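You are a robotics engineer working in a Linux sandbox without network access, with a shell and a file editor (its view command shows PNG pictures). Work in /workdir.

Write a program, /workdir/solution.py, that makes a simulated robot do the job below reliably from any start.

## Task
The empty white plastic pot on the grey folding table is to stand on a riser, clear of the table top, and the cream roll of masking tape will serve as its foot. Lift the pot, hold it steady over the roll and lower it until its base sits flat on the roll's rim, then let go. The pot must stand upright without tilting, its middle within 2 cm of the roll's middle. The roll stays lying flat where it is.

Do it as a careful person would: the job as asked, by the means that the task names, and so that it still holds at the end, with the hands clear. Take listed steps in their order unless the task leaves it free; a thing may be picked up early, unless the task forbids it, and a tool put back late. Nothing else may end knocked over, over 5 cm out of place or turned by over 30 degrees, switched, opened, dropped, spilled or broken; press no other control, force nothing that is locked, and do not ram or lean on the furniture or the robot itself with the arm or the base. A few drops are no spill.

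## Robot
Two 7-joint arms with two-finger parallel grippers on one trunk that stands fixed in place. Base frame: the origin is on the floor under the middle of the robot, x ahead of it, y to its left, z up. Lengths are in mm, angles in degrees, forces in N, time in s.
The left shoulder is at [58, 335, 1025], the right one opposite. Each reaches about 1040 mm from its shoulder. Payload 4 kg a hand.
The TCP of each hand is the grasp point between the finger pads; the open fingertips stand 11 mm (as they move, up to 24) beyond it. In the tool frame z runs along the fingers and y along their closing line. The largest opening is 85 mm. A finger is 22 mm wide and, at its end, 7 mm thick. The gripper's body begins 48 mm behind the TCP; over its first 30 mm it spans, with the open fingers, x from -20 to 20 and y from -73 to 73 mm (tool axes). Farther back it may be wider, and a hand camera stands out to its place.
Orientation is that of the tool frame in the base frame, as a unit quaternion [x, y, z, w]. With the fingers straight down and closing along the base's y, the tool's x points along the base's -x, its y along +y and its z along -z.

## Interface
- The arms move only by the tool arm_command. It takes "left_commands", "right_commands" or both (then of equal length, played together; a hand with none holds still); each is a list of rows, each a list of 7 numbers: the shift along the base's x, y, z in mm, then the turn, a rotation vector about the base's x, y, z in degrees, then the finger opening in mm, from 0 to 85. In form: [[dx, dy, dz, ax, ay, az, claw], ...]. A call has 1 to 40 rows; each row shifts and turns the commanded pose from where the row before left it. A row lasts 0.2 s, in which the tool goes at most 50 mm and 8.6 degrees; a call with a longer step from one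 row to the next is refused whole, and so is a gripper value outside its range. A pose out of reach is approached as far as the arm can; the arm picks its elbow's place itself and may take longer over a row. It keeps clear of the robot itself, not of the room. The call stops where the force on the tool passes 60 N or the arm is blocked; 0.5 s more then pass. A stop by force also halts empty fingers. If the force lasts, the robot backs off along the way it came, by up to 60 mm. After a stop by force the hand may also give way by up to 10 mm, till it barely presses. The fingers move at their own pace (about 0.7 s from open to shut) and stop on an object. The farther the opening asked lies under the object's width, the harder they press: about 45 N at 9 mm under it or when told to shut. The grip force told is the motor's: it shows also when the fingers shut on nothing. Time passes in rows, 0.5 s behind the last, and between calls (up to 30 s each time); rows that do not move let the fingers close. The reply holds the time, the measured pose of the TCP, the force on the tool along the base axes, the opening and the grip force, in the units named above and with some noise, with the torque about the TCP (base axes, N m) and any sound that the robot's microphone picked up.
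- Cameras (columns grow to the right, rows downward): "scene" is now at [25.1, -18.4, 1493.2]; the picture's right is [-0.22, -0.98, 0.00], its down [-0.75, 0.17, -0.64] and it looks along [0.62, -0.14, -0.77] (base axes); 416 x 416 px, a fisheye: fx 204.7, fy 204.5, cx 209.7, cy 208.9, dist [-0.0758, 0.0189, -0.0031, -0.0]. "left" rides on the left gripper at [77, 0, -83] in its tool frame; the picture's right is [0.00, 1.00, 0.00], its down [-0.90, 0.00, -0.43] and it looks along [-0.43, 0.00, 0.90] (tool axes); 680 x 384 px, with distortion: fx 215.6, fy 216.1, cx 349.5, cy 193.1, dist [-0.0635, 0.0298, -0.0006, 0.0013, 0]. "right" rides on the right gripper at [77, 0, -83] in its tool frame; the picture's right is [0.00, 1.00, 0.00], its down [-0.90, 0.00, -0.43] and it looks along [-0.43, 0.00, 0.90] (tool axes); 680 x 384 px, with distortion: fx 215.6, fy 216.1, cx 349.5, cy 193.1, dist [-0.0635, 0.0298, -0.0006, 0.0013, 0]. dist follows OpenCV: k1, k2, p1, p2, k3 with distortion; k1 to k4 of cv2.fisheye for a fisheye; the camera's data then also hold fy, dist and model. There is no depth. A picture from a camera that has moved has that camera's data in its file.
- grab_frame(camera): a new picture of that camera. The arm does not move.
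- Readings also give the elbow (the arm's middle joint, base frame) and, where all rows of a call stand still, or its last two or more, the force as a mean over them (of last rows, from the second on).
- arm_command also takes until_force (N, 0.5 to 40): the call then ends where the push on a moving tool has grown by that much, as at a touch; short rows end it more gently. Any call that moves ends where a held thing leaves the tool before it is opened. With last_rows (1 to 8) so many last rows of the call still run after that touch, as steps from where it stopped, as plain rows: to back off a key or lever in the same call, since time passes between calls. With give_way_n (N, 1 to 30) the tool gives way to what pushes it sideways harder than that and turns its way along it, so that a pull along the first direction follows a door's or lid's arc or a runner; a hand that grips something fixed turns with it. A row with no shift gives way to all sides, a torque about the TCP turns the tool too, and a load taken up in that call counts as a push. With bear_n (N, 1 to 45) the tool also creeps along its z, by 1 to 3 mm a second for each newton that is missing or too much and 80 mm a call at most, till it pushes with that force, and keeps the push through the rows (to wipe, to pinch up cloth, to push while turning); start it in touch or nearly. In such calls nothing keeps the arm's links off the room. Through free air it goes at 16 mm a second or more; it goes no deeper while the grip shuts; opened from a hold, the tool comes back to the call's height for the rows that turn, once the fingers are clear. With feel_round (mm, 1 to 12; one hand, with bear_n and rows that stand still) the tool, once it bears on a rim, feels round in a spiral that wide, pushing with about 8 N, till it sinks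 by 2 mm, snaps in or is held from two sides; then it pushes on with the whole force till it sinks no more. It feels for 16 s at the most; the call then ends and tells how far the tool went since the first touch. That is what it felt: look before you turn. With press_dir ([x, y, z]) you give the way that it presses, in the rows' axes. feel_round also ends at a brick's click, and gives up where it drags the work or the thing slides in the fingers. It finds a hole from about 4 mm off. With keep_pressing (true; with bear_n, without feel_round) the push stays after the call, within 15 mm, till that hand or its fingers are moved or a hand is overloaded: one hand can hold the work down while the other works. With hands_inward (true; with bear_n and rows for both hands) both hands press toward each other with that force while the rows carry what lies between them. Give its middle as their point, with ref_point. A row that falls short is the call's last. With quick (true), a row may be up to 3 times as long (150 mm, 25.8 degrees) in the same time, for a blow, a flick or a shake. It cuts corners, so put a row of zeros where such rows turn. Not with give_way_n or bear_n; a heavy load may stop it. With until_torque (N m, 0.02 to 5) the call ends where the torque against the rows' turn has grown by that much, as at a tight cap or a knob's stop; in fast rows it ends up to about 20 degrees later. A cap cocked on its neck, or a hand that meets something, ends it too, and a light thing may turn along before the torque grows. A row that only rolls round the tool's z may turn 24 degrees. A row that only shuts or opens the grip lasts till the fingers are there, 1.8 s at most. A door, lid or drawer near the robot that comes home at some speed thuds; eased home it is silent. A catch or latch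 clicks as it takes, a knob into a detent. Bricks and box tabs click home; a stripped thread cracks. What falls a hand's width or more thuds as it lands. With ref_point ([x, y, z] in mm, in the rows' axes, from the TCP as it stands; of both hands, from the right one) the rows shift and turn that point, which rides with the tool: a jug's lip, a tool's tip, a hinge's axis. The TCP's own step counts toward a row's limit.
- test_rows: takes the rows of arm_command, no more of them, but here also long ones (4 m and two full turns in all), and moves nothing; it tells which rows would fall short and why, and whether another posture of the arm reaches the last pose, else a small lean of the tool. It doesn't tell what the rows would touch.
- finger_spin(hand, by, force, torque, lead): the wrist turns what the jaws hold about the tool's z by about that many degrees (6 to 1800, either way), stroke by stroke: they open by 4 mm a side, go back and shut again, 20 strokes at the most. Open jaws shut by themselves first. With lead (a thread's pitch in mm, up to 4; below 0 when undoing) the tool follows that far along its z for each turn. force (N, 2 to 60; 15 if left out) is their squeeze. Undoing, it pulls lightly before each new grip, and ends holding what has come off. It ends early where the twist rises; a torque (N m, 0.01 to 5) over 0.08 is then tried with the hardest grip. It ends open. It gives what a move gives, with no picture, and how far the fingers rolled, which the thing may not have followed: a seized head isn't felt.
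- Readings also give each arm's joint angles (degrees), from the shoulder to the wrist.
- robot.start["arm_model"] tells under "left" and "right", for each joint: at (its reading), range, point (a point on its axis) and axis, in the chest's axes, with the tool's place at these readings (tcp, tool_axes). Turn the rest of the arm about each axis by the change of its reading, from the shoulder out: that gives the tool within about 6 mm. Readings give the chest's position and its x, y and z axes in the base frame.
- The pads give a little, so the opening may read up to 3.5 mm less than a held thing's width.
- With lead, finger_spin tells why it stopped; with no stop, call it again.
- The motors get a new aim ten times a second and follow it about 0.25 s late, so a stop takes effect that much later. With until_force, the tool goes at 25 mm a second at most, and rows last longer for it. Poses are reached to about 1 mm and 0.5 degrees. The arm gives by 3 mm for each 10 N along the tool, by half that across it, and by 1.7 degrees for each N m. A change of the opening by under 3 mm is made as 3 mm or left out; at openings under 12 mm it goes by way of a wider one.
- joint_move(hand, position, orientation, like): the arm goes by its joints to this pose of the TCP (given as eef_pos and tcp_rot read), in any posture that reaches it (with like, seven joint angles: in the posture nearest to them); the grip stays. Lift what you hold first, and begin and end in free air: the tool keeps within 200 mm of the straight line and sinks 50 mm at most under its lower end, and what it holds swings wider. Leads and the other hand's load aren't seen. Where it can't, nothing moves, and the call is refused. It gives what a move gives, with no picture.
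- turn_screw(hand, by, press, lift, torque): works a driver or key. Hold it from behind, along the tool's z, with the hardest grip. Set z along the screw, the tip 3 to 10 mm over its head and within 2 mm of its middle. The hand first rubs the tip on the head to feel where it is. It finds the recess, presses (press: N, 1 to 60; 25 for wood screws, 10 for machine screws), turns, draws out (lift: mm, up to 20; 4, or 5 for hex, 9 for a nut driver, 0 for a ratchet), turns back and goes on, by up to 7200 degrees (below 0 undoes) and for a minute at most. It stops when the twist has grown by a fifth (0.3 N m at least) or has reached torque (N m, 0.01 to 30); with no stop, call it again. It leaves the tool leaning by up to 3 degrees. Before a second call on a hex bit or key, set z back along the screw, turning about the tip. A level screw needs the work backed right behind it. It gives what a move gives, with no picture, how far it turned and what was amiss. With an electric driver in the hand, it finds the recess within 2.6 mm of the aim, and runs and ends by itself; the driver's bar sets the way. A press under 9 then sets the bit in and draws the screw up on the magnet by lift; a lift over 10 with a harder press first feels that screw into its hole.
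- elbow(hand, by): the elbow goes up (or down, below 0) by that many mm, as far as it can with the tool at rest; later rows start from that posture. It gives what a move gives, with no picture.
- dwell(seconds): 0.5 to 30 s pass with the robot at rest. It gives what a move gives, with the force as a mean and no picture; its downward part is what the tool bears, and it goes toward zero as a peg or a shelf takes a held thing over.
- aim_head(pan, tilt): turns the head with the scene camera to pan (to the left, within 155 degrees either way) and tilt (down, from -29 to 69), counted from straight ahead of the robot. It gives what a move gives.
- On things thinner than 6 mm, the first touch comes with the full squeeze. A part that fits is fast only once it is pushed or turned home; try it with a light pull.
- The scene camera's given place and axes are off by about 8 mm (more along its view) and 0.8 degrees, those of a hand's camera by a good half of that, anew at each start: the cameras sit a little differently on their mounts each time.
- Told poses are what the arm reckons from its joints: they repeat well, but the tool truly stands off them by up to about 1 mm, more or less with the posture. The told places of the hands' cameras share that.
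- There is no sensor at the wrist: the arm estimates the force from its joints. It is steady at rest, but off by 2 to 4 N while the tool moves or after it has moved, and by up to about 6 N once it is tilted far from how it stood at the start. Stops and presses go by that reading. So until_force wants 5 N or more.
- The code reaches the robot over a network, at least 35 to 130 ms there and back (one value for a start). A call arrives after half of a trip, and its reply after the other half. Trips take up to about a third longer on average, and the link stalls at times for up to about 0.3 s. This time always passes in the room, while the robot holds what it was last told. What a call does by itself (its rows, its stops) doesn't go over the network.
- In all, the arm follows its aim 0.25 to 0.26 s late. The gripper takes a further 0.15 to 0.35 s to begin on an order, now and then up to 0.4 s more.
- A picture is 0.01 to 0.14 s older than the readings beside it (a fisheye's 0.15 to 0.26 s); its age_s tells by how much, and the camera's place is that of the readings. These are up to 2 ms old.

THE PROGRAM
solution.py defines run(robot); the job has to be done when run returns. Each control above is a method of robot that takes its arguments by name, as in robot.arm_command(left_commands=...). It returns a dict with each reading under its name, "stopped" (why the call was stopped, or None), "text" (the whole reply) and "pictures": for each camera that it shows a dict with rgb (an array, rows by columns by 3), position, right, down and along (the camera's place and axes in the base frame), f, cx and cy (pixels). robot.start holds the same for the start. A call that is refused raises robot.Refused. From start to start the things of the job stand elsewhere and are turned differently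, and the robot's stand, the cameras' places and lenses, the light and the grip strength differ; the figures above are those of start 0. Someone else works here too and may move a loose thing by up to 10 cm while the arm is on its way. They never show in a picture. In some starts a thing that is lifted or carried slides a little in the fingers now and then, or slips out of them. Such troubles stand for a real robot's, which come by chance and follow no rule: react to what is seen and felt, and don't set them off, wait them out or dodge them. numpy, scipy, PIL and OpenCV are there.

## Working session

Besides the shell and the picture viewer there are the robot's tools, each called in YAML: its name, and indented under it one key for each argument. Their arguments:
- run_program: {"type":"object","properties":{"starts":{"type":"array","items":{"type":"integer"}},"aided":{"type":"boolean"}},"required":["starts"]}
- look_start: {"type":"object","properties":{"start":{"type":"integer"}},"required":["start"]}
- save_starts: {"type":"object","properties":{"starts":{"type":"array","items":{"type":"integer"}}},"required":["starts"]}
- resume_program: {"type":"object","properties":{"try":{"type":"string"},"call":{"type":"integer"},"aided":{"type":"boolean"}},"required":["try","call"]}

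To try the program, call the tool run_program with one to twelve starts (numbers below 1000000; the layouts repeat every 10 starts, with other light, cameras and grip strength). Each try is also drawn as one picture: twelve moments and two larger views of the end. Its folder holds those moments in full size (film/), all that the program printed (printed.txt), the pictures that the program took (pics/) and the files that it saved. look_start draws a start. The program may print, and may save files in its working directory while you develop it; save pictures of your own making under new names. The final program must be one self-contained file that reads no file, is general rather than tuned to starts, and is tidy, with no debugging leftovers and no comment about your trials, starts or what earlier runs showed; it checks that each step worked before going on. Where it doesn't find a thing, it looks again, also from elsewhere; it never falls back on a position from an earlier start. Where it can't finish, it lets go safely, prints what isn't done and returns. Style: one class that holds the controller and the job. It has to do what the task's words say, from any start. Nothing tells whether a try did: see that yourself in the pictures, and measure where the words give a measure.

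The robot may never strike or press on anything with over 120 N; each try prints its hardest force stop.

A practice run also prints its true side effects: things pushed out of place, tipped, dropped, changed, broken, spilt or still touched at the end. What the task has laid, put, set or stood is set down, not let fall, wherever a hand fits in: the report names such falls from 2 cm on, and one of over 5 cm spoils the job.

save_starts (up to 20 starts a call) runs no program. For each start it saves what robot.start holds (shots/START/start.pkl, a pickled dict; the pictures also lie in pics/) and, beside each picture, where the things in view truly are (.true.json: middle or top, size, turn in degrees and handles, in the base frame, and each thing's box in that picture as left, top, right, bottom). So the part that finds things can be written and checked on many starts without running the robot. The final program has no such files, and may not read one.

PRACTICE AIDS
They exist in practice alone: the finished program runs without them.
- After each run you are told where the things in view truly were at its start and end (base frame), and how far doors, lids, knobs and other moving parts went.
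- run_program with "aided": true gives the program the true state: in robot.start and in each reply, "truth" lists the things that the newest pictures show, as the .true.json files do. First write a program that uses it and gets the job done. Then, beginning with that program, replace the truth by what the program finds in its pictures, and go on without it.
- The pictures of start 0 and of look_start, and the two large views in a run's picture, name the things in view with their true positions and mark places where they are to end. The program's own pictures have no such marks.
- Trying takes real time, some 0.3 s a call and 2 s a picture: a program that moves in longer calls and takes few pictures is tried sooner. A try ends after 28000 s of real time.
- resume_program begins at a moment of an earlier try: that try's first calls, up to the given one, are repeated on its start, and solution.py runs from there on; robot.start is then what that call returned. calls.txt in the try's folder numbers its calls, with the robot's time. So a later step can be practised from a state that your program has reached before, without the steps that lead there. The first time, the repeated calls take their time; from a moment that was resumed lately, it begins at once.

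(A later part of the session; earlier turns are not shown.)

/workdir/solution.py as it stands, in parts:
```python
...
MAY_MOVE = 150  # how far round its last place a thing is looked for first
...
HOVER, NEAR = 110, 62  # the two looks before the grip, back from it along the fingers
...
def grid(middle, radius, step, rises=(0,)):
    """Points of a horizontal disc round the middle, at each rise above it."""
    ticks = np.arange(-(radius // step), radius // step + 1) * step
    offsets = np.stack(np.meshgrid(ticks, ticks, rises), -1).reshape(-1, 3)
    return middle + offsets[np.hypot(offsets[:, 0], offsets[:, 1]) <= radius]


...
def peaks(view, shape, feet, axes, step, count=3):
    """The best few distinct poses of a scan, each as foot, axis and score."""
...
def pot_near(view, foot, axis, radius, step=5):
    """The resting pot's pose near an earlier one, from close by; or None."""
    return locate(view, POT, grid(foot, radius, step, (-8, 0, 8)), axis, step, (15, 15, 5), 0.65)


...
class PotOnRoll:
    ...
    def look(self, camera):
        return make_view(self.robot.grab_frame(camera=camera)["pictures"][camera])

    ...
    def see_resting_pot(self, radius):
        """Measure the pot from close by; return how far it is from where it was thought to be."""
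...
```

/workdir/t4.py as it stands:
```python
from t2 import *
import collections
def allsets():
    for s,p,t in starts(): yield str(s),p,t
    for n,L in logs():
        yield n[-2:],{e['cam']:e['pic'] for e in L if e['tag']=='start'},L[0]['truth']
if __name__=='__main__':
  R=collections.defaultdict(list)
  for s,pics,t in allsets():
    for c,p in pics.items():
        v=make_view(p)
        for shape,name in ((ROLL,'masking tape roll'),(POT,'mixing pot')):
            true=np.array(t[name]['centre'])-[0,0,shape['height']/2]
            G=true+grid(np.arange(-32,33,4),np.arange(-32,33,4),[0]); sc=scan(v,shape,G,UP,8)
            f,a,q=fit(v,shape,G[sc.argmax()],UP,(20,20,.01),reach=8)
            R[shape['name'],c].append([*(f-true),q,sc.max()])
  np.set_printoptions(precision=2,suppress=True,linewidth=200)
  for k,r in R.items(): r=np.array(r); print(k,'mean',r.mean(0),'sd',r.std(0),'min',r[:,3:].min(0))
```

```bash
cd /workdir && ls && wc -l solution.py && cat solution.py
```

```text
collect.py
data.py
montage.py
pics
runs
shots
solution.py
start0
t1.py
t2.py
t3.py
t4.py
t5.py
t6.py
t7.py
t8.py
view
vis.py
vis0.py
716 solution.py
"""Stand the white pot on the roll of masking tape.

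Both things are found by matching their outlines to the edges in the pictures.
The pot is wider than the jaws, so one hand pinches its wall at the rim. That
hand's camera measures the held pot and the roll under it in the same picture,
so the error of the camera's mount drops out of their alignment.

Lengths are in mm, angles in degrees unless said otherwise. The pose of a thing
is the middle of its underside (its foot) and the unit vector along its axis.
"""
import itertools

import cv2
import numpy as np
from scipy.spatial.transform import Rotation

UP = np.array([0.0, 0.0, 1.0])
TOOL_X, TOOL_Y, TOOL_Z = np.eye(3)
FINGERS_DOWN = Rotation.from_quat([0, 1, 0, 0])
HAND_CAMERA = np.array([77.0, 0.0, -83.0])
CLEAR_SIGHT = np.array([-0.2, 0.0, 0.98])  # a hand camera's ray well clear of the fingers
OTHER = {"left": "right", "right": "left"}

# Hollow bodies of revolution: height, outer radii at foot and top, radius of the mouth.
POT = dict(name="pot", height=110.0, foot=49.0, top=57.7, mouth=56.0)
ROLL = dict(name="roll", height=48.0, foot=57.0, top=57.0, mouth=40.0)
TAPER = (POT["top"] - POT["foot"]) / POT["height"]

WORK_MIDDLE, WORK_RADIUS = np.array([600.0, 0.0, 0.0]), 620
TABLE_HEIGHTS = np.arange(560, 940, 15)
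MAY_MOVE = 150  # how far round its last place a thing is looked for first

OPENING = 44  # of the jaws astride the pot's wall
WALL_WIDTHS = (1.0, 8.0)  # what the jaws read with the wall between them
GRIP_DEPTH = 22  # of the TCP under the rim
HOVER, NEAR = 110, 62  # the two looks before the grip, back from it along the fingers
CARRY_GAP = 30  # between the carried pot and the roll's top
AIM, ACCEPT = 3, 10  # offset of the pot from the roll: aimed for, and accepted at the end
ATTEMPTS = 6


# ------------------------------------------------------------------ geometry

def unit(v):
    return v / (np.linalg.norm(v, axis=-1, keepdims=True) + 1e-12)


def dot(a, b):
    return (a * b).sum(-1)


def apart(a, b):
    """Horizontal distance."""
    return np.linalg.norm((a - b)[..., :2], axis=-1)


def tilt(axis):
    return np.degrees(np.arccos(np.clip(axis[2], -1, 1)))


def turn(axis, degrees):
    return Rotation.from_rotvec(unit(axis) * np.radians(degrees))


def swing(a, b):
    """The smallest rotation that takes direction a to direction b."""
    return turn(np.cross(a, b), np.degrees(np.arccos(np.clip(unit(a) @ unit(b), -1, 1))))


def grid(middle, radius, step, rises=(0,)):
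    """Points of a horizontal disc round the middle, at each rise above it."""
    ticks = np.arange(-(radius // step), radius // step + 1) * step
    offsets = np.stack(np.meshgrid(ticks, ticks, rises), -1).reshape(-1, 3)
    return middle + offsets[np.hypot(offsets[:, 0], offsets[:, 1]) <= radius]


def lowest_point(foot, axis):
    """Height of the pot's lowest point."""
    lean = np.hypot(axis[0], axis[1])
    return foot[2] + min(-POT["foot"] * lean, POT["height"] * axis[2] - POT["top"] * lean)


# -------------------------------------------------------------------- vision

def project(view, points):
    """Pixels of points in the base frame; points out of the lens's field land far outside."""
    d = points - view["position"]
    x, y, z = d @ view["right"], d @ view["down"], d @ view["along"]
    k = view["dist"]
    if view["model"] == "fisheye":
        r = np.hypot(x, y) + 1e-9
        t = np.arctan2(r, z)
        q = t * t
        s = t * (1 + q * (k[0] + q * (k[1] + q * (k[2] + q * k[3])))) / r
        a, b, ahead = x * s, y * s, z > 0.3 * r
    else:
        ahead = z > 0.4 * np.hypot(x, y)
        x, y = (np.where(ahead, c, 0) / np.maximum(z, 1e-6) for c in (x, y))
        q = x * x + y * y
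        s = 1 + q * (k[0] + q * (k[1] + q * k[4]))
        a = x * s + 2 * k[2] * x * y + k[3] * (q + 2 * x * x)
        b = y * s + 2 * k[3] * x * y + k[2] * (q + 2 * y * y)
    pixels = np.stack([view["cx"] + view["f"] * a, view["cy"] + view["fy"] * b], -1)
    return np.where(ahead[..., None], pixels, -1e3)


def sample(image, pixels):
    """Image values at an (m, n, 2) array of pixels."""
    return cv2.remap(image, pixels.astype(np.float32), None, cv2.INTER_LINEAR,
                     borderMode=cv2.BORDER_REPLICATE)


def make_view(picture):
    """A picture freed of brightness and colour cast, with a map for each thing in which it is bright."""
    rgb = cv2.GaussianBlur(np.asarray(picture["rgb"], np.float32), (0, 0), 0.8)
    grey = rgb.mean(2)
    lit = rgb[(grey > 30) & (grey < 235)]
    if len(lit):
        rgb = rgb / np.median(lit / lit.mean(1, keepdims=True), 0) / np.median(lit.mean(1))
    grey = rgb.mean(2)
    red, green, blue = rgb.transpose(2, 0, 1)
    yellow = np.maximum(np.minimum(red, green) - blue - np.abs(red - green), -0.03)
    maps = dict(grey=grey, cream=yellow / (grey + 0.15), pot=1.6 * np.log(grey + 0.8),
                roll=3 * yellow / (grey + 1) + 0.3 * np.minimum(grey, 0.8))
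    return dict(picture, **{name: m.astype(np.float32) for name, m in maps.items()})


def outline(shape, feet, axes, eye, n):
    """The edges of a thing at each of several poses, as seen from the eye, n points to a circle.

    Returns points, tangents, directions from the bright side of the edge to
    the dark one, and which points the thing does not hide itself.
    """
    feet, axes = feet[:, None], axes[:, None]
    rise = dot(eye - feet, axes)
    level = eye - feet - rise[..., None] * axes
    front = unit(level)
    side = np.cross(axes, front)
    slope = (shape["top"] - shape["foot"]) / shape["height"]
    horizon = np.arccos(np.clip((shape["foot"] + slope * rise) / (dot(level, front) + 1e-9), -1, 1))

    def radial(angle):
        return np.cos(angle)[..., None] * front + np.sin(angle)[..., None] * side

    angles = ((np.arange(n) + 0.5) / n * 2 - 1)[None] * np.pi
    out = radial(angles)
    around = np.cross(axes, out)
    facing = np.abs(angles) < horizon
    from_above = np.broadcast_to(rise > shape["height"], facing.shape)
    top = feet + shape["height"] * axes
    parts = [(feet + shape["foot"] * out, around, out - axes, facing ^ (rise < 0))]
    if shape is POT:
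        inner = (facing & from_above)[..., None]
        parts.append((top + np.where(inner, shape["mouth"], shape["top"]) * out, around,
                      axes + np.where(inner, -out, out), facing | from_above))
    else:
        parts.append((top + shape["top"] * out, around, out, ~facing))
        parts.append((top + shape["mouth"] * out, around, -out, from_above))
    steps = max(1, round(n * shape["height"] / 550))
    heights = ((np.arange(steps) + 0.5) / steps * shape["height"])[None, :, None]
    for sign in (-1, 1):
        out = radial(sign * horizon)
        line = feet + heights * axes + (shape["foot"] + slope * heights) * out
        parts.append((line, np.broadcast_to(axes + slope * out, line.shape),
                      np.broadcast_to(out, line.shape), np.broadcast_to(horizon > 0.3, line.shape[:2])))
    return [np.concatenate(part, 1) for part in zip(*parts)]


def drawn_outline(view, shape, feet, axes, n):
    """The outline in a picture: points, their pixels, normals toward the dark side, and which show."""
    points, tangents, outward, shows = outline(shape, feet, axes, view["position"], n)
    pixels = project(view, points)
    normals = unit(project(view, points + tangents) - pixels)[..., ::-1] * [1, -1]
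    normals *= np.sign(dot(normals, project(view, points + outward) - pixels))[..., None]
    size = view["grey"].shape[::-1]
    shows = shows & ((pixels > 2) & (pixels < np.subtract(size, 3))).all(-1)
    if "cover" in view:
        shows &= sample(view["cover"], pixels) < 0.5
    return points, pixels, normals, shows


def behind_pot(view, foot, axis):
    """The view without the part that the pot takes up."""
    pixels = project(view, outline(POT, foot[None], axis[None], view["position"], 36)[0][0])
    pixels = pixels[pixels[:, 0] > -999]
    cover = np.zeros(view["grey"].shape, np.float32)
    if len(pixels):
        cv2.fillConvexPoly(cover, cv2.convexHull(pixels.round().astype(np.int32)), 1.0)
    return dict(view, cover=cv2.dilate(cover, np.ones((5, 5))))


def scan(view, shape, feet, axes, step):
    """How well the picture's edges run along the outline (up to 1), for many poses a step apart."""
    distance = np.median(np.linalg.norm(feet - view["position"], axis=1))
    blur = np.clip(0.45 * step * view["f"] / distance, 0.5, 4)
    smooth = cv2.GaussianBlur(view[shape["name"]], (0, 0), blur)
    slopes = (np.dstack(np.gradient(smooth)[::-1]) * np.hypot(blur, 1.2)).astype(np.float32)
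    n, fewest = (48, 18) if "cover" in view else (24, 24)
    scores = []
    for i in range(0, len(feet), 3000):
        _, pixels, normals, shows = drawn_outline(view, shape, feet[i:i + 3000], axes[i:i + 3000], n)
        slope = sample(slopes, pixels)
        fall, power = -dot(slope, normals), dot(slope, slope)
        match = (np.maximum(fall, 0) ** 2 - 0.5 * (power - fall ** 2)) / (power + 0.04 ** 2)
        scores.append((match * shows).sum(1) / np.maximum(shows.sum(1), fewest))
    return np.concatenate(scores)


def fit(view, shape, foot, axis, reach, give):
    """Pull a pose onto the edges within reach of its outline.

    give tells how far it may be off: sideways, in height and in tilt.
    Returns foot, axis and the share of the outline that lies on an edge.
    """
    image = view[shape["name"]]
    start, turned = foot, np.zeros(3)
    stiffness = np.array([give[0], give[0], give[1], *[np.radians(give[2])] * 3]) ** -2.0
    scale = view["f"] / np.linalg.norm(foot + shape["height"] * axis - view["position"])
    for span in np.geomspace(np.clip(reach * scale, 2.5, 20), 2.0, 8):
        points, pixels, normals, shows = (a[0] for a in drawn_outline(view, shape, foot[None], axis[None], 72))
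        if shows.sum() < 15:
            return foot, axis, 0.0
        points, pixels, normals = points[shows], pixels[shows], normals[shows]
        offsets = np.arange(-span - 1, span + 1.01, 0.25)
        lines = pixels[:, None] + offsets[:, None] * normals[:, None]
        along = normals[:, None, ::-1] * [1, -1]
        profiles = sum(sample(image, lines + s * along) for s in (-1.5, 0, 1.5)) / 3
        falls, offsets = profiles[:, :-8] - profiles[:, 8:], offsets[4:-4]
        best = np.argmax(falls * np.exp(-0.5 * (offsets / span) ** 2), 1)
        strength, miss = falls[np.arange(len(best)), best], offsets[best]
        weight = np.clip(strength / 0.1, 0, 1) / (1 + (2 * miss / span) ** 2)
        motions = [*np.eye(3), *(np.cross(e, points - foot) for e in np.eye(3))]
        jacobian = np.array([dot(project(view, points + 1e-3 * m) - pixels, normals) * 1e3 for m in motions])
        change = np.linalg.solve((jacobian * weight) @ jacobian.T + np.diag(stiffness),
                                 (jacobian * weight) @ miss - stiffness * np.r_[foot - start, turned])
        foot, turned = foot + change[:3], turned + change[3:]
        axis = Rotation.from_rotvec(change[3:]).apply(axis)
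    behind_finger = sample(view["grey"], lines).max(1) < 0.3
    on_edge = (strength > 0.04) & (np.abs(miss) < 1.3)
    return foot, axis, on_edge.sum() / max((on_edge | ~behind_finger).sum(), 0.6 * len(miss), 24)


def peaks(view, shape, feet, axes, step, count=3):
    """The best few distinct poses of a scan, each as foot, axis and score."""
    axes = np.broadcast_to(axes, feet.shape)
    scores = scan(view, shape, feet, axes, step)
    tops = feet + shape["height"] * axes
    for _ in range(count):
        i = scores.argmax()
        if scores[i] > 0:
            yield feet[i], axes[i], scores[i]
        same = np.maximum(np.linalg.norm(feet - feet[i], axis=1), np.linalg.norm(tops - tops[i], axis=1))
        scores = np.where(same < 2.5 * step, 0, scores)


def locate(view, shape, feet, axes, step, give, least):
    """The pose, near one of those given, whose outline lies best on edges; None under the least share."""
    fits = [(fit(view, shape, foot, axis, step, give), score)
            for foot, axis, score in peaks(view, shape, feet, axes, step)]
    fits = [(share + score, (foot, axis)) for (foot, axis, share), score in fits if share >= least]
    return max(fits, key=lambda f: f[0])[1] if fits else None


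def roll_anywhere(views):
    """The roll's foot, at any height that a table may have; None if no view shows it."""
    places = grid(WORK_MIDDLE, WORK_RADIUS, 8, TABLE_HEIGHTS)
    angles = np.arange(6) * np.pi / 3
    ring = (ROLL["top"] + ROLL["mouth"]) / 2 * np.c_[np.cos(angles), np.sin(angles), 0 * angles]
    found = []
    for view in views:
        feet, misses = places, np.zeros(len(places))
        for point in ring + ROLL["height"] * UP:
            pixels = project(view, feet + point).round().astype(int)
            columns, rows = np.clip(pixels, 0, np.subtract(view["cream"].shape[::-1], 1)).T
            misses += (view["cream"][rows, columns] < 0.12) | (pixels != np.c_[columns, rows]).any(1)
            feet, misses = feet[misses <= 1], misses[misses <= 1]
        for foot, _, score in peaks(view, ROLL, feet, UP, 8, 1) if len(feet) else ():
            foot, _, share = fit(view, ROLL, foot, UP, 8, (20, 20, 0.01))
            if score > 0.6 and share > 0.8:
                found.append((score, foot))
    if not found:
        return None
    best = max(found, key=lambda f: f[0])[1]
    return np.mean([foot for _, foot in found if np.linalg.norm(foot - best) < 70], 0)


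def roll_near(view, roll, pot, radius=MAY_MOVE):
    """The roll's foot near an earlier one, from what the pot leaves in sight of it; or None."""
    pose = locate(behind_pot(view, *pot), ROLL, grid(roll, radius, 5), UP, 5, (10, 0.1, 0.01), 0.8)
    return None if pose is None else pose[0]


def standing_poses(middle, radius, step, roll):
    """Poses of the pot upright round a place: on the table, or on the roll."""
    feet = grid(np.r_[middle[:2], roll[2]], radius, step)
    feet = feet[(apart(feet, roll) > 80) | (apart(feet, roll) < 60)]
    feet[apart(feet, roll) < 60, 2] += ROLL["height"]
    return feet, UP


def fallen_poses(middle, radius, step, roll):
    """Poses of the pot round a place: on its side, or propped up on something."""
    places = grid(np.r_[middle[:2], roll[2]], radius, step)
    feet, axes = [], []
    for lean, heading in itertools.product((20, 35, 60, 85.5), range(0, 360, 15)):
        axis = (turn(UP, heading) * turn(TOOL_Y, lean)).apply(UP)
        feet.append(places - axis * [55, 55, 0] - lowest_point(0 * UP, axis) * UP)
        axes.append(np.broadcast_to(axis, places.shape))
    return np.concatenate(feet), np.concatenate(axes)


def pot_among(views, feet, axes, step):
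    """The pose, of those given, that the views agree on best, as score and pose; or None."""
    def agreement(pose):
< truncated lines 336-437 >
...lf.between(self.pose(hand), (position, rotation))
        return np.linalg.norm(miss[:3]) < 5 and np.linalg.norm(miss[3:]) < 3

    def set_jaws(self, opening):
        self.opening[self.hand] = opening
        self.call("arm_command", **{f"{self.hand}_commands": [[0, 0, 0, 0, 0, 0, opening]]})

    def wall_in_jaws(self):
        return WALL_WIDTHS[0] < self.readings[f"{self.hand}_width"] < WALL_WIDTHS[1]

    # ---- looking

    def look(self, camera):
        return make_view(self.robot.grab_frame(camera=camera)["pictures"][camera])

    def face(self, target):
        way = target - self.robot.start["pictures"]["scene"]["position"]
        pan, down = np.degrees([np.arctan2(way[1], way[0]), np.arctan2(-way[2], np.hypot(way[0], way[1]))])
        self.call("aim_head", pan=float(pan), tilt=float(np.clip(down, 0, 68)))

    def watch(self, hand, target, ahead=330, outward=90):
        """Take a hand to a post before its own shoulder, out of the other's way, its camera on the target."""
        shoulder = self.shoulder(hand)
        eye = shoulder + [ahead, outward * np.sign(shoulder[1]), 70]
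        rotation = swing(FINGERS_DOWN.apply(CLEAR_SIGHT), target - eye) * FINGERS_DOWN
        self.opening[hand] = 85.0
        self.move(hand, eye - rotation.apply(HAND_CAMERA), rotation)

    def survey(self):
        """Find roll and pot with all cameras, from one set of viewpoints after another."""
        for viewpoint in (None, (330, 90, 0), (440, -90, 0), (440, 0, 250), (440, 0, -250)):
            if viewpoint:
                ahead, outward, aside = viewpoint
                target = WORK_MIDDLE + TABLE_HEIGHTS.mean() * UP if self.roll is None else self.roll
                target = target + [0, aside, 0]
                self.face(target)
                for hand in OTHER:
                    self.watch(hand, target, ahead, outward)
            views = [self.look(camera) for camera in ("scene", *OTHER)]
            if self.roll is None:
                self.roll = roll_anywhere(views)
            if self.roll is not None and self.spot_pot(views):
                self.face(self.roll)
                return
        raise RuntimeError(f"the {'roll' if self.roll is None else 'pot'} is not in sight")

    def spot_pot(self, views):
        """Look for the pot: standing anywhere, and once it has been handled also fallen nearby."""
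        if self.taken_from is None:
            feet, axes = standing_poses(WORK_MIDDLE, WORK_RADIUS, 8, self.roll)
            found = [pot_among(views, feet[feet[:, 2] == self.roll[2]], axes, 8)]
        else:
            found = [pot_among(views, *standing_poses(self.pot[0], 2 * MAY_MOVE, 8, self.roll), 8),
                     pot_among(views, *fallen_poses(self.pot[0], 2 * MAY_MOVE, 12, self.roll), 12)]
        found = [f for f in found if f]
        if found:
            self.pot = max(found, key=lambda f: f[0])[1]
        return bool(found)

    def see_resting_pot(self, radius):
        """Measure the pot from close by; return how far it is from where it was thought to be."""
        pose = pot_near(self.look(self.hand), *self.pot, radius)
        if pose is None:
            raise RuntimeError("the pot is not where it was seen")
        shift = np.linalg.norm((pose[0] - self.pot[0]) + (pose[1] - self.pot[1]) * POT["height"])
        self.pot = pose[0], UP if tilt(pose[1]) < 6 else pose[1]
        above_table = lowest_point(*self.pot) - self.roll[2]
        self.roll[2] += above_table - ROLL["height"] * (above_table > ROLL["height"] * 0.6)
        return shift

    def see_held_pot(self):
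        """Measure how the pot sits in the fingers; return the view."""
        if not self.wall_in_jaws():
            raise RuntimeError("the pot is not in the fingers")
        view = self.look(self.hand)
        position, rotation = self.pose(self.hand)
        pose = pot_in_hand(view, *self.held_pose(), position, rotation)
        if pose is None:
            raise RuntimeError("the held pot cannot be made out")
        self.pot = pose
        self.hold = self.in_tool(position, rotation)
        return view

    # ---- planning

    def in_tool(self, position, rotation):
        """The pot's pose in the frame of a tool at this pose."""
        return rotation.inv().apply(self.pot[0] - position), rotation.inv().apply(self.pot[1])

    def held_pose(self):
        position, rotation = self.pose(self.hand)
        return position + rotation.apply(self.hold[0]), rotation.apply(self.hold[1])

    def over_roll(self):
        return self.roll + (ROLL["height"] + CARRY_GAP) * UP

    def lifted(self, position, rotation):
        """The tool straight above a grip, high enough to carry the pot upright."""
        foot, axis = self.pot
        height = self.over_roll()[2] + (position - foot) @ axis + 15 * np.hypot(axis[0], axis[1])
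        return np.r_[position[:2], max(height, position[2] + CARRY_GAP)], rotation

    def placings(self, hand, hold, rotation, foot):
        """Tool poses that hold the pot upright with its foot there, each with its cost, easiest first."""
        upright = swing(rotation.apply(hold[1]), UP) * rotation
        poses = []
        for degrees in range(-160, 161, 20):
            turned = turn(UP, degrees) * upright
            pose = foot - turned.apply(hold[0]), turned
            slack = self.slack(hand, *pose)
            poses.append((abs(degrees) / 2 + max(0, 40 - slack) + 1000 * (slack < 0), pose))
        return sorted(poses, key=lambda p: p[0])

    def grips(self, hand):
        """Pinches of the pot's wall at the rim, each with its cost, easiest first.

        The jaws close square to the tapered wall, so the pot hangs as it stood.
        The fingers lean within the wall only for reach, or to enter a fallen pot.
        """
        foot, axis = self.pot
        first = swing(UP, axis).apply(TOOL_X)
        present = self.pose(hand)[1]
        grips = []
        for degrees, side, lean in itertools.product(range(0, 360, 10), (1, -1), (0, 15, 30, 40, 50)):
            out = turn(axis, degrees).apply(first)
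            into, closing = -unit(axis + TAPER * out), side * unit(out - TAPER * axis)
            square = Rotation.from_matrix(np.c_[np.cross(closing, into), closing, into])
            rotation = square * turn(TOOL_Y, lean)
            depth = GRIP_DEPTH * np.cos(np.radians(lean)) - 7 * np.sin(np.radians(lean))
            position = foot + POT["height"] * axis + (POT["top"] + POT["mouth"]) / 2 * out + depth * into
            fingers = rotation.apply(TOOL_Z)
            if fingers[2] > -0.55 or position[2] < self.roll[2] + 45:
                continue
            slack = self.slack(hand, position - HOVER * fingers, rotation)
            if slack > 0:
                travel = np.degrees((rotation * present.inv()).magnitude())
                grips.append((2 * lean + tilt(-fingers) + travel / 4 + max(0, 60 - slack), (position, rotation)))
        grips = sorted(grips, key=lambda g: g[0])[:40]
        costs = [cost + self.placings(hand, self.in_tool(*grip), grip[1], self.over_roll())[0][0]
                 for cost, grip in grips]
        return sorted(zip(costs, (grip for _, grip in grips)), key=lambda g: g[0])

    def choose_grip(self):
        """Pick the hand and the grip with which the whole job is in reach; send the other hand aside."""
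        options = {hand: self.grips(hand) for hand in OTHER}
        hands = sorted((hand for hand in OTHER if options[hand]),
                       key=lambda hand: options[hand][0][0] - 60 * (hand == self.hand))
        for hand in hands:
            if hand != self.hand:
                self.watch(OTHER[hand], self.roll)
                self.hand = hand
            for _, grip in options[hand]:
                lifted = self.lifted(*grip)
                placed = self.placings(hand, self.in_tool(*grip), grip[1], self.over_roll())[0][1]
                if self.reaches(hand, self.backed(grip, HOVER), grip, lifted, placed):
                    return grip
        raise RuntimeError("no hand can take the pot to the roll")

    @staticmethod
    def backed(pose, distance):
        return pose[0] - distance * pose[1].apply(TOOL_Z), pose[1]

    # ---- steps

    def take_pot(self):
        """Come down on the pot's wall, following the pot if it is moved; pinch it and lift."""
        grip, planned_at = self.choose_grip(), self.pot[0]
        distance = HOVER
        for _ in range(12):
            self.opening[self.hand] = OPENING
            if not self.move(self.hand, *self.backed(grip, distance)):
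                raise RuntimeError("the hand did not get to the pot")
            before, axis_before = self.pot
            shift = self.see_resting_pot(MAY_MOVE)
            tipped = swing(axis_before, self.pot[1])
            grip = self.pot[0] + tipped.apply(grip[0] - before), tipped * grip[1]
            if shift < 4 and distance == NEAR:
                break
            if apart(self.pot[0], planned_at) > 40:
                self.move(self.hand, *self.backed(self.pose(self.hand), HOVER - distance))
                grip, planned_at = self.choose_grip(), self.pot[0]
            distance = NEAR if shift < 25 else HOVER
        else:
            raise RuntimeError("the pot does not stay in one place")

        if not self.move(self.hand, *grip, step=5, until_force=8):
            raise RuntimeError("the fingers met something on their way round the wall")
        self.hold = self.in_tool(*self.pose(self.hand))
        self.taken_from = self.pot[0] + POT["height"] / 2 * self.pot[1] * [1, 1, 0]
        self.set_jaws(0.0)
        if not self.wall_in_jaws():
            raise RuntimeError("the fingers missed the wall")
        self.carry(*self.lifted(*self.pose(self.hand)))

    def carry(self, position, rotation):
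        arrived = self.move(self.hand, position, rotation, step=16)
        self.pot = self.held_pose()
        if not self.wall_in_jaws():
            raise RuntimeError("the pot has slipped out of the fingers")
        if not arrived:
            raise RuntimeError("the hand was stopped while it carried the pot")

    def carry_to(self, foot):
        """Carry the pot upright to where its foot is there; first raise it if it hangs too low."""
        position, rotation = self.pose(self.hand)
        axis = self.held_pose()[1]
        if tilt(axis) > 10:
            self.carry(position, swing(axis, UP) * rotation)
        position, rotation = self.pose(self.hand)
        too_low = foot[2] - lowest_point(*self.held_pose())
        if too_low > 12:
            self.carry(position + too_low * UP, rotation)
        for _, pose in self.placings(self.hand, self.hold, rotation, foot)[:8]:
            if self.reaches(self.hand, pose):
                return self.carry(*pose)
        raise RuntimeError("this grip does not reach the place")

    def bring_over_roll(self):
        """Hold the pot upright over the roll, and correct it till one picture shows both in line."""
        for _ in range(8):
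            view = self.see_held_pot()
            roll = roll_near(view, self.roll, self.pot)
            goal = None
            if roll is not None:
                self.roll[:2] = roll[:2]
                if apart(self.pot[0], roll) < AIM and tilt(self.pot[1]) < 2:
                    return
            elif apart(self.pot[0], self.roll) < 40:
                goal = self.search_roll()
            self.carry_to(self.over_roll() if goal is None else goal)
        raise RuntimeError("the pot could not be lined up with the roll")

    def search_roll(self):
        """Look for the roll from elsewhere; if that shows no new place, return one that uncovers the old."""
        for camera in (OTHER[self.hand], "scene"):
            roll = roll_near(self.look(camera), self.roll, self.pot, 2 * MAY_MOVE)
            if roll is not None and apart(roll, self.roll) > 25:
                self.roll[:2] = roll[:2]
                return None
        toward_camera = unit(self.pose(self.hand)[1].apply(TOOL_X) * [1, 1, 0])
        return self.over_roll() - 80 * toward_camera + 20 * UP

    def set_down(self, surface):
        """Lower the pot till it touches, and see that it does so at the surface's height."""
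        for _ in range(4):
            position, rotation = self.pose(self.hand)
            gap = lowest_point(*self.held_pose()) - surface
            self.move(self.hand, position - (gap + 10) * UP, rotation, step=3, until_force=5)
            self.see_held_pot()
            gap = lowest_point(*self.pot) - surface
            if abs(gap) < 5:
                return
            if gap < 0:
                break
        raise RuntimeError("the pot did not come to rest at the height expected")

    def let_go(self):
        """Open the jaws and draw the fingers out along the wall."""
        self.set_jaws(OPENING)
        self.hold = None
        if self.readings[f"{self.hand}_width"] < OPENING / 2:
            self.set_jaws(OPENING)
        position, rotation = self.pose(self.hand)
        self.move(self.hand, *self.backed((position, rotation), HOVER), step=15)

    def check_result(self):
        """From clear above, see that the pot stands flat on the roll and in its middle."""
        position, rotation = self.pose(self.hand)
        toward_camera = unit(rotation.apply(TOOL_X) * [1, 1, 0])
        for camera, aside in ((self.hand, 30), (self.hand, 70), (OTHER[self.hand], 70)):
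            self.move(self.hand, position + aside * toward_camera + 20 * UP, rotation)
            view = self.look(camera)
            pot = pot_near(view, self.pot[0], UP, 40)
            roll = None if pot is None else roll_near(view, pot[0] - ROLL["height"] * UP, pot, 50)
            if roll is None:
                continue
            offset, lean, rise = apart(pot[0], roll), tilt(pot[1]), pot[0][2] - self.roll[2]
            if offset < ACCEPT and lean < 4 and abs(rise - ROLL["height"]) < 15:
                print(f"Done: the pot stands on the roll, {offset:.1f} mm off its middle, tilted {lean:.1f} degrees.")
                return
        raise RuntimeError("the pot is not seen to stand flat in the roll's middle")

    def free_hand(self):
        """After a setback: put a held pot back where it was taken from, and clear the hand."""
        if self.hand is None:
            return
        if self.hold is not None and self.wall_in_jaws():
            try:
                self.carry_to(np.r_[self.taken_from[:2], self.over_roll()[2]])
            except (RuntimeError, self.robot.Refused) as trouble:
                print(f"Setback: {trouble}.")
            position, rotation = self.pose(self.hand)
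            gap = lowest_point(*self.held_pose()) - self.roll[2]
            self.move(self.hand, position - (gap + 10) * UP, rotation, step=3, until_force=8)
            self.pot = self.held_pose()
        if self.hold is not None or self.pose(self.hand)[0][2] < self.pot[0][2] + POT["height"] + 40:
            self.let_go()


def run(robot):
    PotOnRoll(robot).run()
```

```bash
cd /workdir && cat data.py && echo ------- && cat t6.py && echo ------- && cat t7.py && echo ------ && cat t8.py && echo ----- && cat montage.py
```

```text
import pickle,glob,numpy as np,cv2
def logs(pattern='runs/003_*'):
    for d in sorted(glob.glob(pattern)):
        try: yield d.split('/')[-1],pickle.load(open(d+'/log.pkl','rb'))
        except FileNotFoundError: pass
def bgr(p): return np.ascontiguousarray(np.asarray(p['rgb'])[...,::-1])
-------
from t4 import allsets
from data import *; from solution import *
import time
for s,pics,t in allsets():
    t0=time.time()
    views=[make_view(pics[c]) for c in ('scene','left','right')]
    roll=roll_anywhere(views); t1=time.time()
    feet,axes=standing_poses(WORK_MIDDLE,WORK_RADIUS,8,roll)
    r=pot_among(views,feet[feet[:,2]==roll[2]],axes,8)
    tp=np.array(t['mixing pot']['centre'])-[0,0,55]
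    f2=feet[(feet[:,2]==roll[2])&(apart(feet,tp)>90)]
    r2=pot_among(views,f2,axes,8)
    print(s,(roll-t['masking tape roll']['centre']+[0,0,24]).round(),r and (round(r[0],2),(r[1][0]-tp).round()),'| false',r2 and (round(r2[0],2),r2[1][0].round()),f'{t1-t0:.1f} {time.time()-t1:.1f}')
-------
from data import *; from solution import *
import time
rng=np.random.default_rng(0)
def F(x): return 'None' if x is None else ','.join(f'{a:.0f}' for a in x)
for n,L in logs():
    line=n[-2:]; off=None; t0=time.time()
    for e in L:
        tag,cam=e['tag'],e['cam']
        if tag not in ('near','lift','over','down','end'): continue
        if cam!='left' and tag not in('over','end'): continue
        v=make_view(e['pic']); tp=np.array(e['truth']['mixing pot']['centre'])-[0,0,55]; tr=np.array(e['truth']['masking tape roll']['centre'])-[0,0,24]
        if tag=='near':
            p=pot_near(v,tp+rng.uniform(-70,70,3)*[1,1,.1],UP,MAY_MOVE); off=p[0]-tp; line+=f' |near {F(off)} t{tilt(p[1]):.1f}'; continue
        if cam!='left':
            r=roll_near(v,tr+off*UP+rng.uniform(-70,70,3)*[1,1,0],p,300); line+=f' {cam[0]}:{F(None if r is None else (r-tr)[:2])}'; continue
        pos=np.array(e['state']['left_eef_pos']); R=Rotation.from_quat(e['state']['left_tcp_rot'])
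        p=pot_near(v,tp+off,UP,40) if tag=='end' else pot_in_hand(v,tp+off+rng.uniform(-7,7,3),UP,pos,R)
        if p is None: line+=f' |{tag} NONE'; continue
        r=roll_near(v,tr+off+rng.uniform(-70,70,3)*[1,1,0],p)
        line+=f' |{tag} {F(p[0]-tp-off)} t{tilt(p[1]):.1f} R {F(None if r is None else (r-tr-off)[:2])}'
    print(line,f'{time.time()-t0:.1f}s')
------
from data import *; from solution import *
import collections
rng=np.random.default_rng(0)
for n,L in logs():
    line=n[-2:]
    for e in L:
        if e['tag'] not in('near','hover'): continue
        v=make_view(e['pic']); tp=np.array(e['truth']['mixing pot']['centre'])-[0,0,55]
        out=[]
        for k in range(4):
            c=tp+rng.uniform(-70,70,3)*[1,1,.1]
            pk=list(peaks(v,POT,grid(c,MAY_MOVE,5,(-8,0,8)),UP,5))
            sh=[fit(v,POT,f,a,5,(15,15,5))[2] for f,a,s in pk]
            out.append((max(sh),pk[0][2],np.linalg.norm(pk[0][0]-tp)))
        o=min(out); line+=f' |{e["tag"][0]} {o[0]:.2f} {o[1]:.2f} {o[2]:.0f}'
    print(line)
-----
import sys,cv2,numpy as np
def montage(ims,cols,out,scale=1):
    h=max(i.shape[0] for i in ims); w=max(i.shape[1] for i in ims)
    rows=(len(ims)+cols-1)//cols
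    M=np.zeros((rows*h,cols*w,3),np.uint8)
    for k,i in enumerate(ims):
        if i.ndim==2: i=np.dstack([i]*3)
        M[k//cols*h:k//cols*h+i.shape[0],k%cols*w:k%cols*w+i.shape[1]]=i
    if scale!=1: M=cv2.resize(M,None,fx=scale,fy=scale,interpolation=cv2.INTER_CUBIC if scale>1 else cv2.INTER_AREA)
    cv2.imwrite(out,M)
```

```bash
cd /workdir && sed -n 300,445p solution.py
```

```text
def fallen_poses(middle, radius, step, roll):
    """Poses of the pot round a place: on its side, or propped up on something."""
    places = grid(np.r_[middle[:2], roll[2]], radius, step)
    feet, axes = [], []
    for lean, heading in itertools.product((20, 35, 60, 85.5), range(0, 360, 15)):
        axis = (turn(UP, heading) * turn(TOOL_Y, lean)).apply(UP)
        feet.append(places - axis * [55, 55, 0] - lowest_point(0 * UP, axis) * UP)
        axes.append(np.broadcast_to(axis, places.shape))
    return np.concatenate(feet), np.concatenate(axes)


def pot_among(views, feet, axes, step):
    """The pose, of those given, that the views agree on best, as score and pose; or None."""
    def agreement(pose):
        around = grid(pose[0], 28, 4)
        return [max(peaks(view, POT, around, pose[1], 8, 1), key=lambda p: p[2], default=(*pose, 0.0))
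                for view in views]

    candidates = [agreement(peak[:2]) for view in views for peak in peaks(view, POT, feet, axes, step)]
    sightings = max(candidates, key=lambda c: sum(score for _, _, score in c), default=[])
    total = sum(score for _, _, score in sightings)
    for view, (foot, axis, score) in sorted(zip(views, sightings), key=lambda s: -s[1][2] * s[0]["grey"].size):
        foot, axis, share = fit(view, POT, foot, axis, 8, (20, 1, 0.01 if tilt(axis) < 1 else 5))
        if score > 0.3 and share > 0.65:
            return total, (foot, axis)
    return None


def pot_near(view, foot, axis, radius, step=5):
    """The resting pot's pose near an earlier one, from close by; or None."""
    return locate(view, POT, grid(foot, radius, step, (-8, 0, 8)), axis, step, (15, 15, 5), 0.65)


def pot_in_hand(view, foot, axis, position, rotation):
    """The held pot's pose, which may have slid or swung in the fingers since; or None."""
    feet, axes = [], []
    for degrees in range(-20, 21, 4):
        swung = turn(rotation.apply(TOOL_Y), degrees)
        feet.append(grid(position + swung.apply(foot - position), 12, 4, np.arange(-32, 13, 4)))
        axes.append(np.broadcast_to(swung.apply(axis), feet[-1].shape))
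    return locate(view, POT, np.concatenate(feet), np.concatenate(axes), 4, (10, 10, 5), 0.55)


# ----------------------------------------------------------------------- job

class PotOnRoll:
    """Controller and job. A step that fails raises RuntimeError, and the job starts over from a new look."""

    def __init__(self, robot):
        self.robot = robot
        self.readings = dict(robot.start)
        self.opening = {hand: 85.0 for hand in OTHER}
        self.hand = None  # the one that handles the pot
        self.roll = None  # its foot, which also gives the table's height
        self.pot = None  # foot and axis, where last seen
        self.hold = None  # foot and axis in the tool frame, while the pot is held
        self.taken_from = None

    def run(self):
        for _ in range(ATTEMPTS):
            try:
                self.survey()
                self.take_pot()
                self.bring_over_roll()
                self.set_down(self.roll[2] + ROLL["height"])
                self.let_go()
                self.check_result()
                return
            except (RuntimeError, self.robot.Refused) as trouble:
                print(f"Setback: {trouble}.")
                self.free_hand()
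        print("Not done: the pot could not be stood on the roll, or not be seen to stand there.")

    # ---- arms

    def call(self, control, **arguments):
        reply = getattr(self.robot, control)(**arguments)
        self.readings.update(reply)
        return reply

    def pose(self, hand):
        return np.array(self.readings[f"{hand}_eef_pos"]), Rotation.from_quat(self.readings[f"{hand}_tcp_rot"])

    def shoulder(self, hand):
        point = self.robot.start["arm_model"][hand]["point"][1]
        return np.array(self.readings["chest position"]) + point @ np.array(self.readings["chest axes"])

    def slack(self, hand, position, rotation):
        """How much farther the arm could stretch at this pose of its tool."""
        model = self.robot.start["arm_model"][hand]
        shoulder, elbow, wrist = np.array(model["point"])[[1, 3, 5]]
        reach = np.linalg.norm(elbow - shoulder) + np.linalg.norm(wrist - elbow)
        wrist_there = position - np.linalg.norm(model["tcp"] - wrist) * rotation.apply(TOOL_Z)
        return reach - np.linalg.norm(wrist_there - self.shoulder(hand))

    @staticmethod
    def between(start, end):
        """Shift and turn from one tool pose to another."""
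        return np.r_[end[0] - start[0], (end[1] * start[1].inv()).as_rotvec(degrees=True)]

    def reaches(self, hand, *path):
        rows = [[*self.between(a, b).tolist(), self.opening[hand]] for a, b in zip([self.pose(hand), *path], path)]
        try:
            return "every row is in reach" in self.robot.test_rows(**{f"{hand}_commands": rows})["text"]
        except self.robot.Refused:
            return False

    def move(self, hand, position, rotation, step=30, **options):
        """Go straight toward a pose by at most step a row; tell whether the tool got there."""
        change = self.between(self.pose(hand), (position, rotation))
        count = np.ceil(max(np.linalg.norm(change[:3]) / step, np.linalg.norm(change[3:]) / min(step / 4, 8), 1))
        rows = [[*(change / count).tolist(), self.opening[hand]]] * int(count)
        for i in range(0, len(rows), 40):
            if self.call("arm_command", **{f"{hand}_commands": rows[i:i + 40]}, **options)["stopped"]:
                break
        miss = self.between(self.pose(hand), (position, rotation))
        return np.linalg.norm(miss[:3]) < 5 and np.linalg.norm(miss[3:]) < 3

    def set_jaws(self, opening):
        self.opening[self.hand] = opening
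        self.call("arm_command", **{f"{self.hand}_commands": [[0, 0, 0, 0, 0, 0, opening]]})

    def wall_in_jaws(self):
        return WALL_WIDTHS[0] < self.readings[f"{self.hand}_width"] < WALL_WIDTHS[1]

    # ---- looking

    def look(self, camera):
        return make_view(self.robot.grab_frame(camera=camera)["pictures"][camera])

    def face(self, target):
        way = target - self.robot.start["pictures"]["scene"]["position"]
        pan, down = np.degrees([np.arctan2(way[1], way[0]), np.arctan2(-way[2], np.hypot(way[0], way[1]))])
        self.call("aim_head", pan=float(pan), tilt=float(np.clip(down, 0, 68)))

    def watch(self, hand, target, ahead=330, outward=90):
        """Take a hand to a post before its own shoulder, out of the other's way, its camera on the target."""
        shoulder = self.shoulder(hand)
        eye = shoulder + [ahead, outward * np.sign(shoulder[1]), 70]
        rotation = swing(FINGERS_DOWN.apply(CLEAR_SIGHT), target - eye) * FINGERS_DOWN
        self.opening[hand] = 85.0
        self.move(hand, eye - rotation.apply(HAND_CAMERA), rotation)

    def survey(self):
        """Find roll and pot with all cameras, from one set of viewpoints after another."""
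```

```bash
cd /workdir && nproc && time python3 t8.py
```

```text
2
21 |h 0.98 0.74 7 |n 0.95 0.56 11
22 |h 0.99 0.73 5 |n 0.97 0.66 8
23 |h 0.97 0.67 5 |n 0.97 0.56 21 |h 0.99 0.65 5 |h 0.97 0.60 6 |n 0.97 0.57 7
24 |h 0.98 0.59 5 |n 0.96 0.68 2
25 |h 0.98 0.60 9 |n 0.96 0.59 4
26 |h 0.98 0.76 4 |n 0.91 0.35 10 |h 0.99 0.57 3 |h 0.98 0.60 6 |n 0.96 0.53 3
27 |h 0.99 0.69 6 |n 0.97 0.75 5
28 |h 0.98 0.68 4 |n 0.97 0.62 21 |h 0.98 0.63 3 |h 0.97 0.76 3 |n 0.97 0.65 5
29 |h 0.98 0.64 5 |n 0.94 0.67 5 |h 0.98 0.63 7 |h 0.98 0.65 1 |n 0.99 0.61 3
30 |h 0.97 0.57 8 |n 0.96 0.52 8 |h 0.99 0.58 10 |n 0.98 0.56 8
31 |h 0.98 0.79 6 |n 0.99 0.64 4
32 |h 0.98 0.73 4 |n 0.99 0.65 5
real	0m23.473s
user	0m21.088s
sys	0m2.872s
```

```bash
cd /workdir && cp solution.py sol_v1.py && python3 - <<'EOF'
import re
s=open('solution.py').read()
def rep(a,b):
    global s
    assert s.count(a)==1,(s.count(a),a)
    s=s.replace(a,b)
rep('''        if score > 0.3 and share > 0.65:
            return total''','''        if total > 1 and score > 0.3 and share > 0.65:
            return total''')
rep('''for foot, axis, score in peaks(view, shape, feet, axes, step)]
    fits''','''for foot, axis, score in peaks(view, shape, feet, axes, step, 6)]
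    fits''')
rep('''grid(foot, radius, step, (-8, 0, 8)), axis, step, (15, 15, 5), 0.65)''','''grid(foot, radius, step, range(-20, 21, 10)), axis, step, (15, 15, 5), 0.75)''')
rep('''    def see_resting_pot(self, radius):
        """Measure the pot from close by; return how far it is from where it was thought to be."""
        pose = pot_near(self.look(self.hand), *self.pot, radius)
        if pose is None:
            raise RuntimeError("the pot is not where it was seen")
''','''    def see_resting_pot(self):
        """Measure the pot from close by; return how far it is from where it was thought to be, or None."""
        pose = pot_near(self.look(self.hand), *self.pot, MAY_MOVE)
        if pose is None:
            return None
''')
rep('''            shift = self.see_resting_pot(MAY_MOVE)
''','''            shift = self.see_resting_pot()
            if shift is None:
                if distance == HOVER:
                    raise RuntimeError("the pot is not where it was seen")
                distance = HOVER
                continue
''')
open('solution.py','w').write(s)
EOF
time python3 t7.py
```

```text
21 |near 2,1,3 t0.7 |lift 1,1,-2 t0.5 R None |over 1,-0,-2 t0.9 R 2,1 r:2,-7 s:11,-11 |down 1,-0,-3 t0.8 R 2,1 |end -0,0,-1 t0.8 R 2,1 r:2,-2 s:9,-11 3.2s
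22 |near -2,2,6 t0.7 |lift 1,-1,-1 t1.4 R 2,1 |over 2,-1,-0 t1.5 R 2,1 r:-1,-2 s:-8,-1 |down 1,-0,-1 t1.4 R 2,1 |end 1,-1,1 t1.1 R 3,1 r:1,6 s:-10,-2 3.1s
23 |near 19,7,-0 t1.2 |near -3,4,-1 t1.2 |lift 1,-1,-0 t0.7 R 1,1 |over 1,-0,0 t0.6 R 1,1 r:3,7 s:8,-2 |down 1,-0,-1 t0.3 R 2,1 |end -0,-0,1 t1.2 R 2,1 r:3,8 s:7,-1 3.4s
24 |near -4,-3,-2 t1.4 |lift 2,0,-1 t0.7 R 2,0 |over 2,-0,-0 t1.3 R 2,0 r:-0,5 s:15,-15 |down 2,-0,-1 t1.2 R 2,0 |end 0,-1,0 t1.5 R 1,-1 r:-2,6 s:16,-17 3.1s
25 |near 1,-1,-2 t1.1 |lift 3,0,-1 t0.5 R 1,2 |over 1,-1,-1 t0.8 R 1,1 r:2,-4 s:-9,-5 |down 2,-1,-1 t0.8 R 1,0 |end -1,1,0 t1.3 R 1,1 r:2,-3 s:-9,-5 3.1s
26 |near 12,-1,1 t0.7 |near 2,-2,1 t0.9 |lift 2,-1,-0 t0.7 R 2,0 |over 2,-1,-0 t0.7 R 2,1 r:-4,0 s:-0,11 |down 2,-2,-1 t0.6 R 2,1 |end 0,0,1 t1.0 R 2,2 r:-3,1 s:1,11 3.3s
27 |near -0,3,2 t1.3 |lift 2,-0,-0 t1.0 R 1,2 |over 1,0,0 t1.3 R 2,0 r:8,-7 s:5,23 |down 1,0,-1 t1.2 R 1,1 |end -1,-1,1 t1.7 R 1,0 r:10,-1 s:7,25 3.5s
28 |near -4,-20,0 t1.1 |near 1,0,0 t0.9 |lift 1,-0,-0 t1.4 R None |over 0,-0,-0 t1.7 R 0,1 r:3,5 s:8,6 |down 1,-0,-3 t1.5 R 0,2 |end 0,-1,-0 t1.2 R 1,1 r:4,7 s:9,9 4.2s
29 |near -1,-4,-1 t0.7 |near -0,-3,-1 t0.8 |lift 1,-1,-1 t0.9 R None |over 1,1,-1 t0.8 R 0,1 r:2,9 s:11,4 |down 0,-0,-1 t0.8 R 0,1 |end -1,0,0 t0.9 R 1,1 r:1,11 s:13,5 4.2s
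30 |near 2,-3,8 t0.6 |near 2,-3,9 t0.9 |lift 1,-1,-2 t1.0 R 2,-0 |over 1,-1,-2 t1.0 R 1,0 r:1,-6 s:0,23 |down 1,-0,-2 t0.9 R 1,0 |end -1,-1,-1 t1.0 R 1,0 r:5,2 s:-1,27 4.5s
31 |near -5,-2,3 t0.7 |lift 1,-0,-1 t0.7 R None |over 2,-1,-0 t1.0 R 2,-0 r:-5,-11 s:-8,19 |down 1,-0,-1 t1.0 R 1,0 |end -0,0,1 t0.8 R 2,1 r:-5,-6 s:-8,20 4.6s
32 |near 0,-2,-6 t0.7 |lift 1,0,-2 t1.5 R 1,1 |over 1,-0,-1 t1.5 R 2,1 r:-1,-1 s:-1,21 |down 1,-1,-1 t1.4 R 2,2 |end -0,-0,-0 t1.0 R 3,1 r:-3,-2 s:-1,26 4.3s
real	0m44.972s
user	0m40.075s
sys	0m4.179s
```

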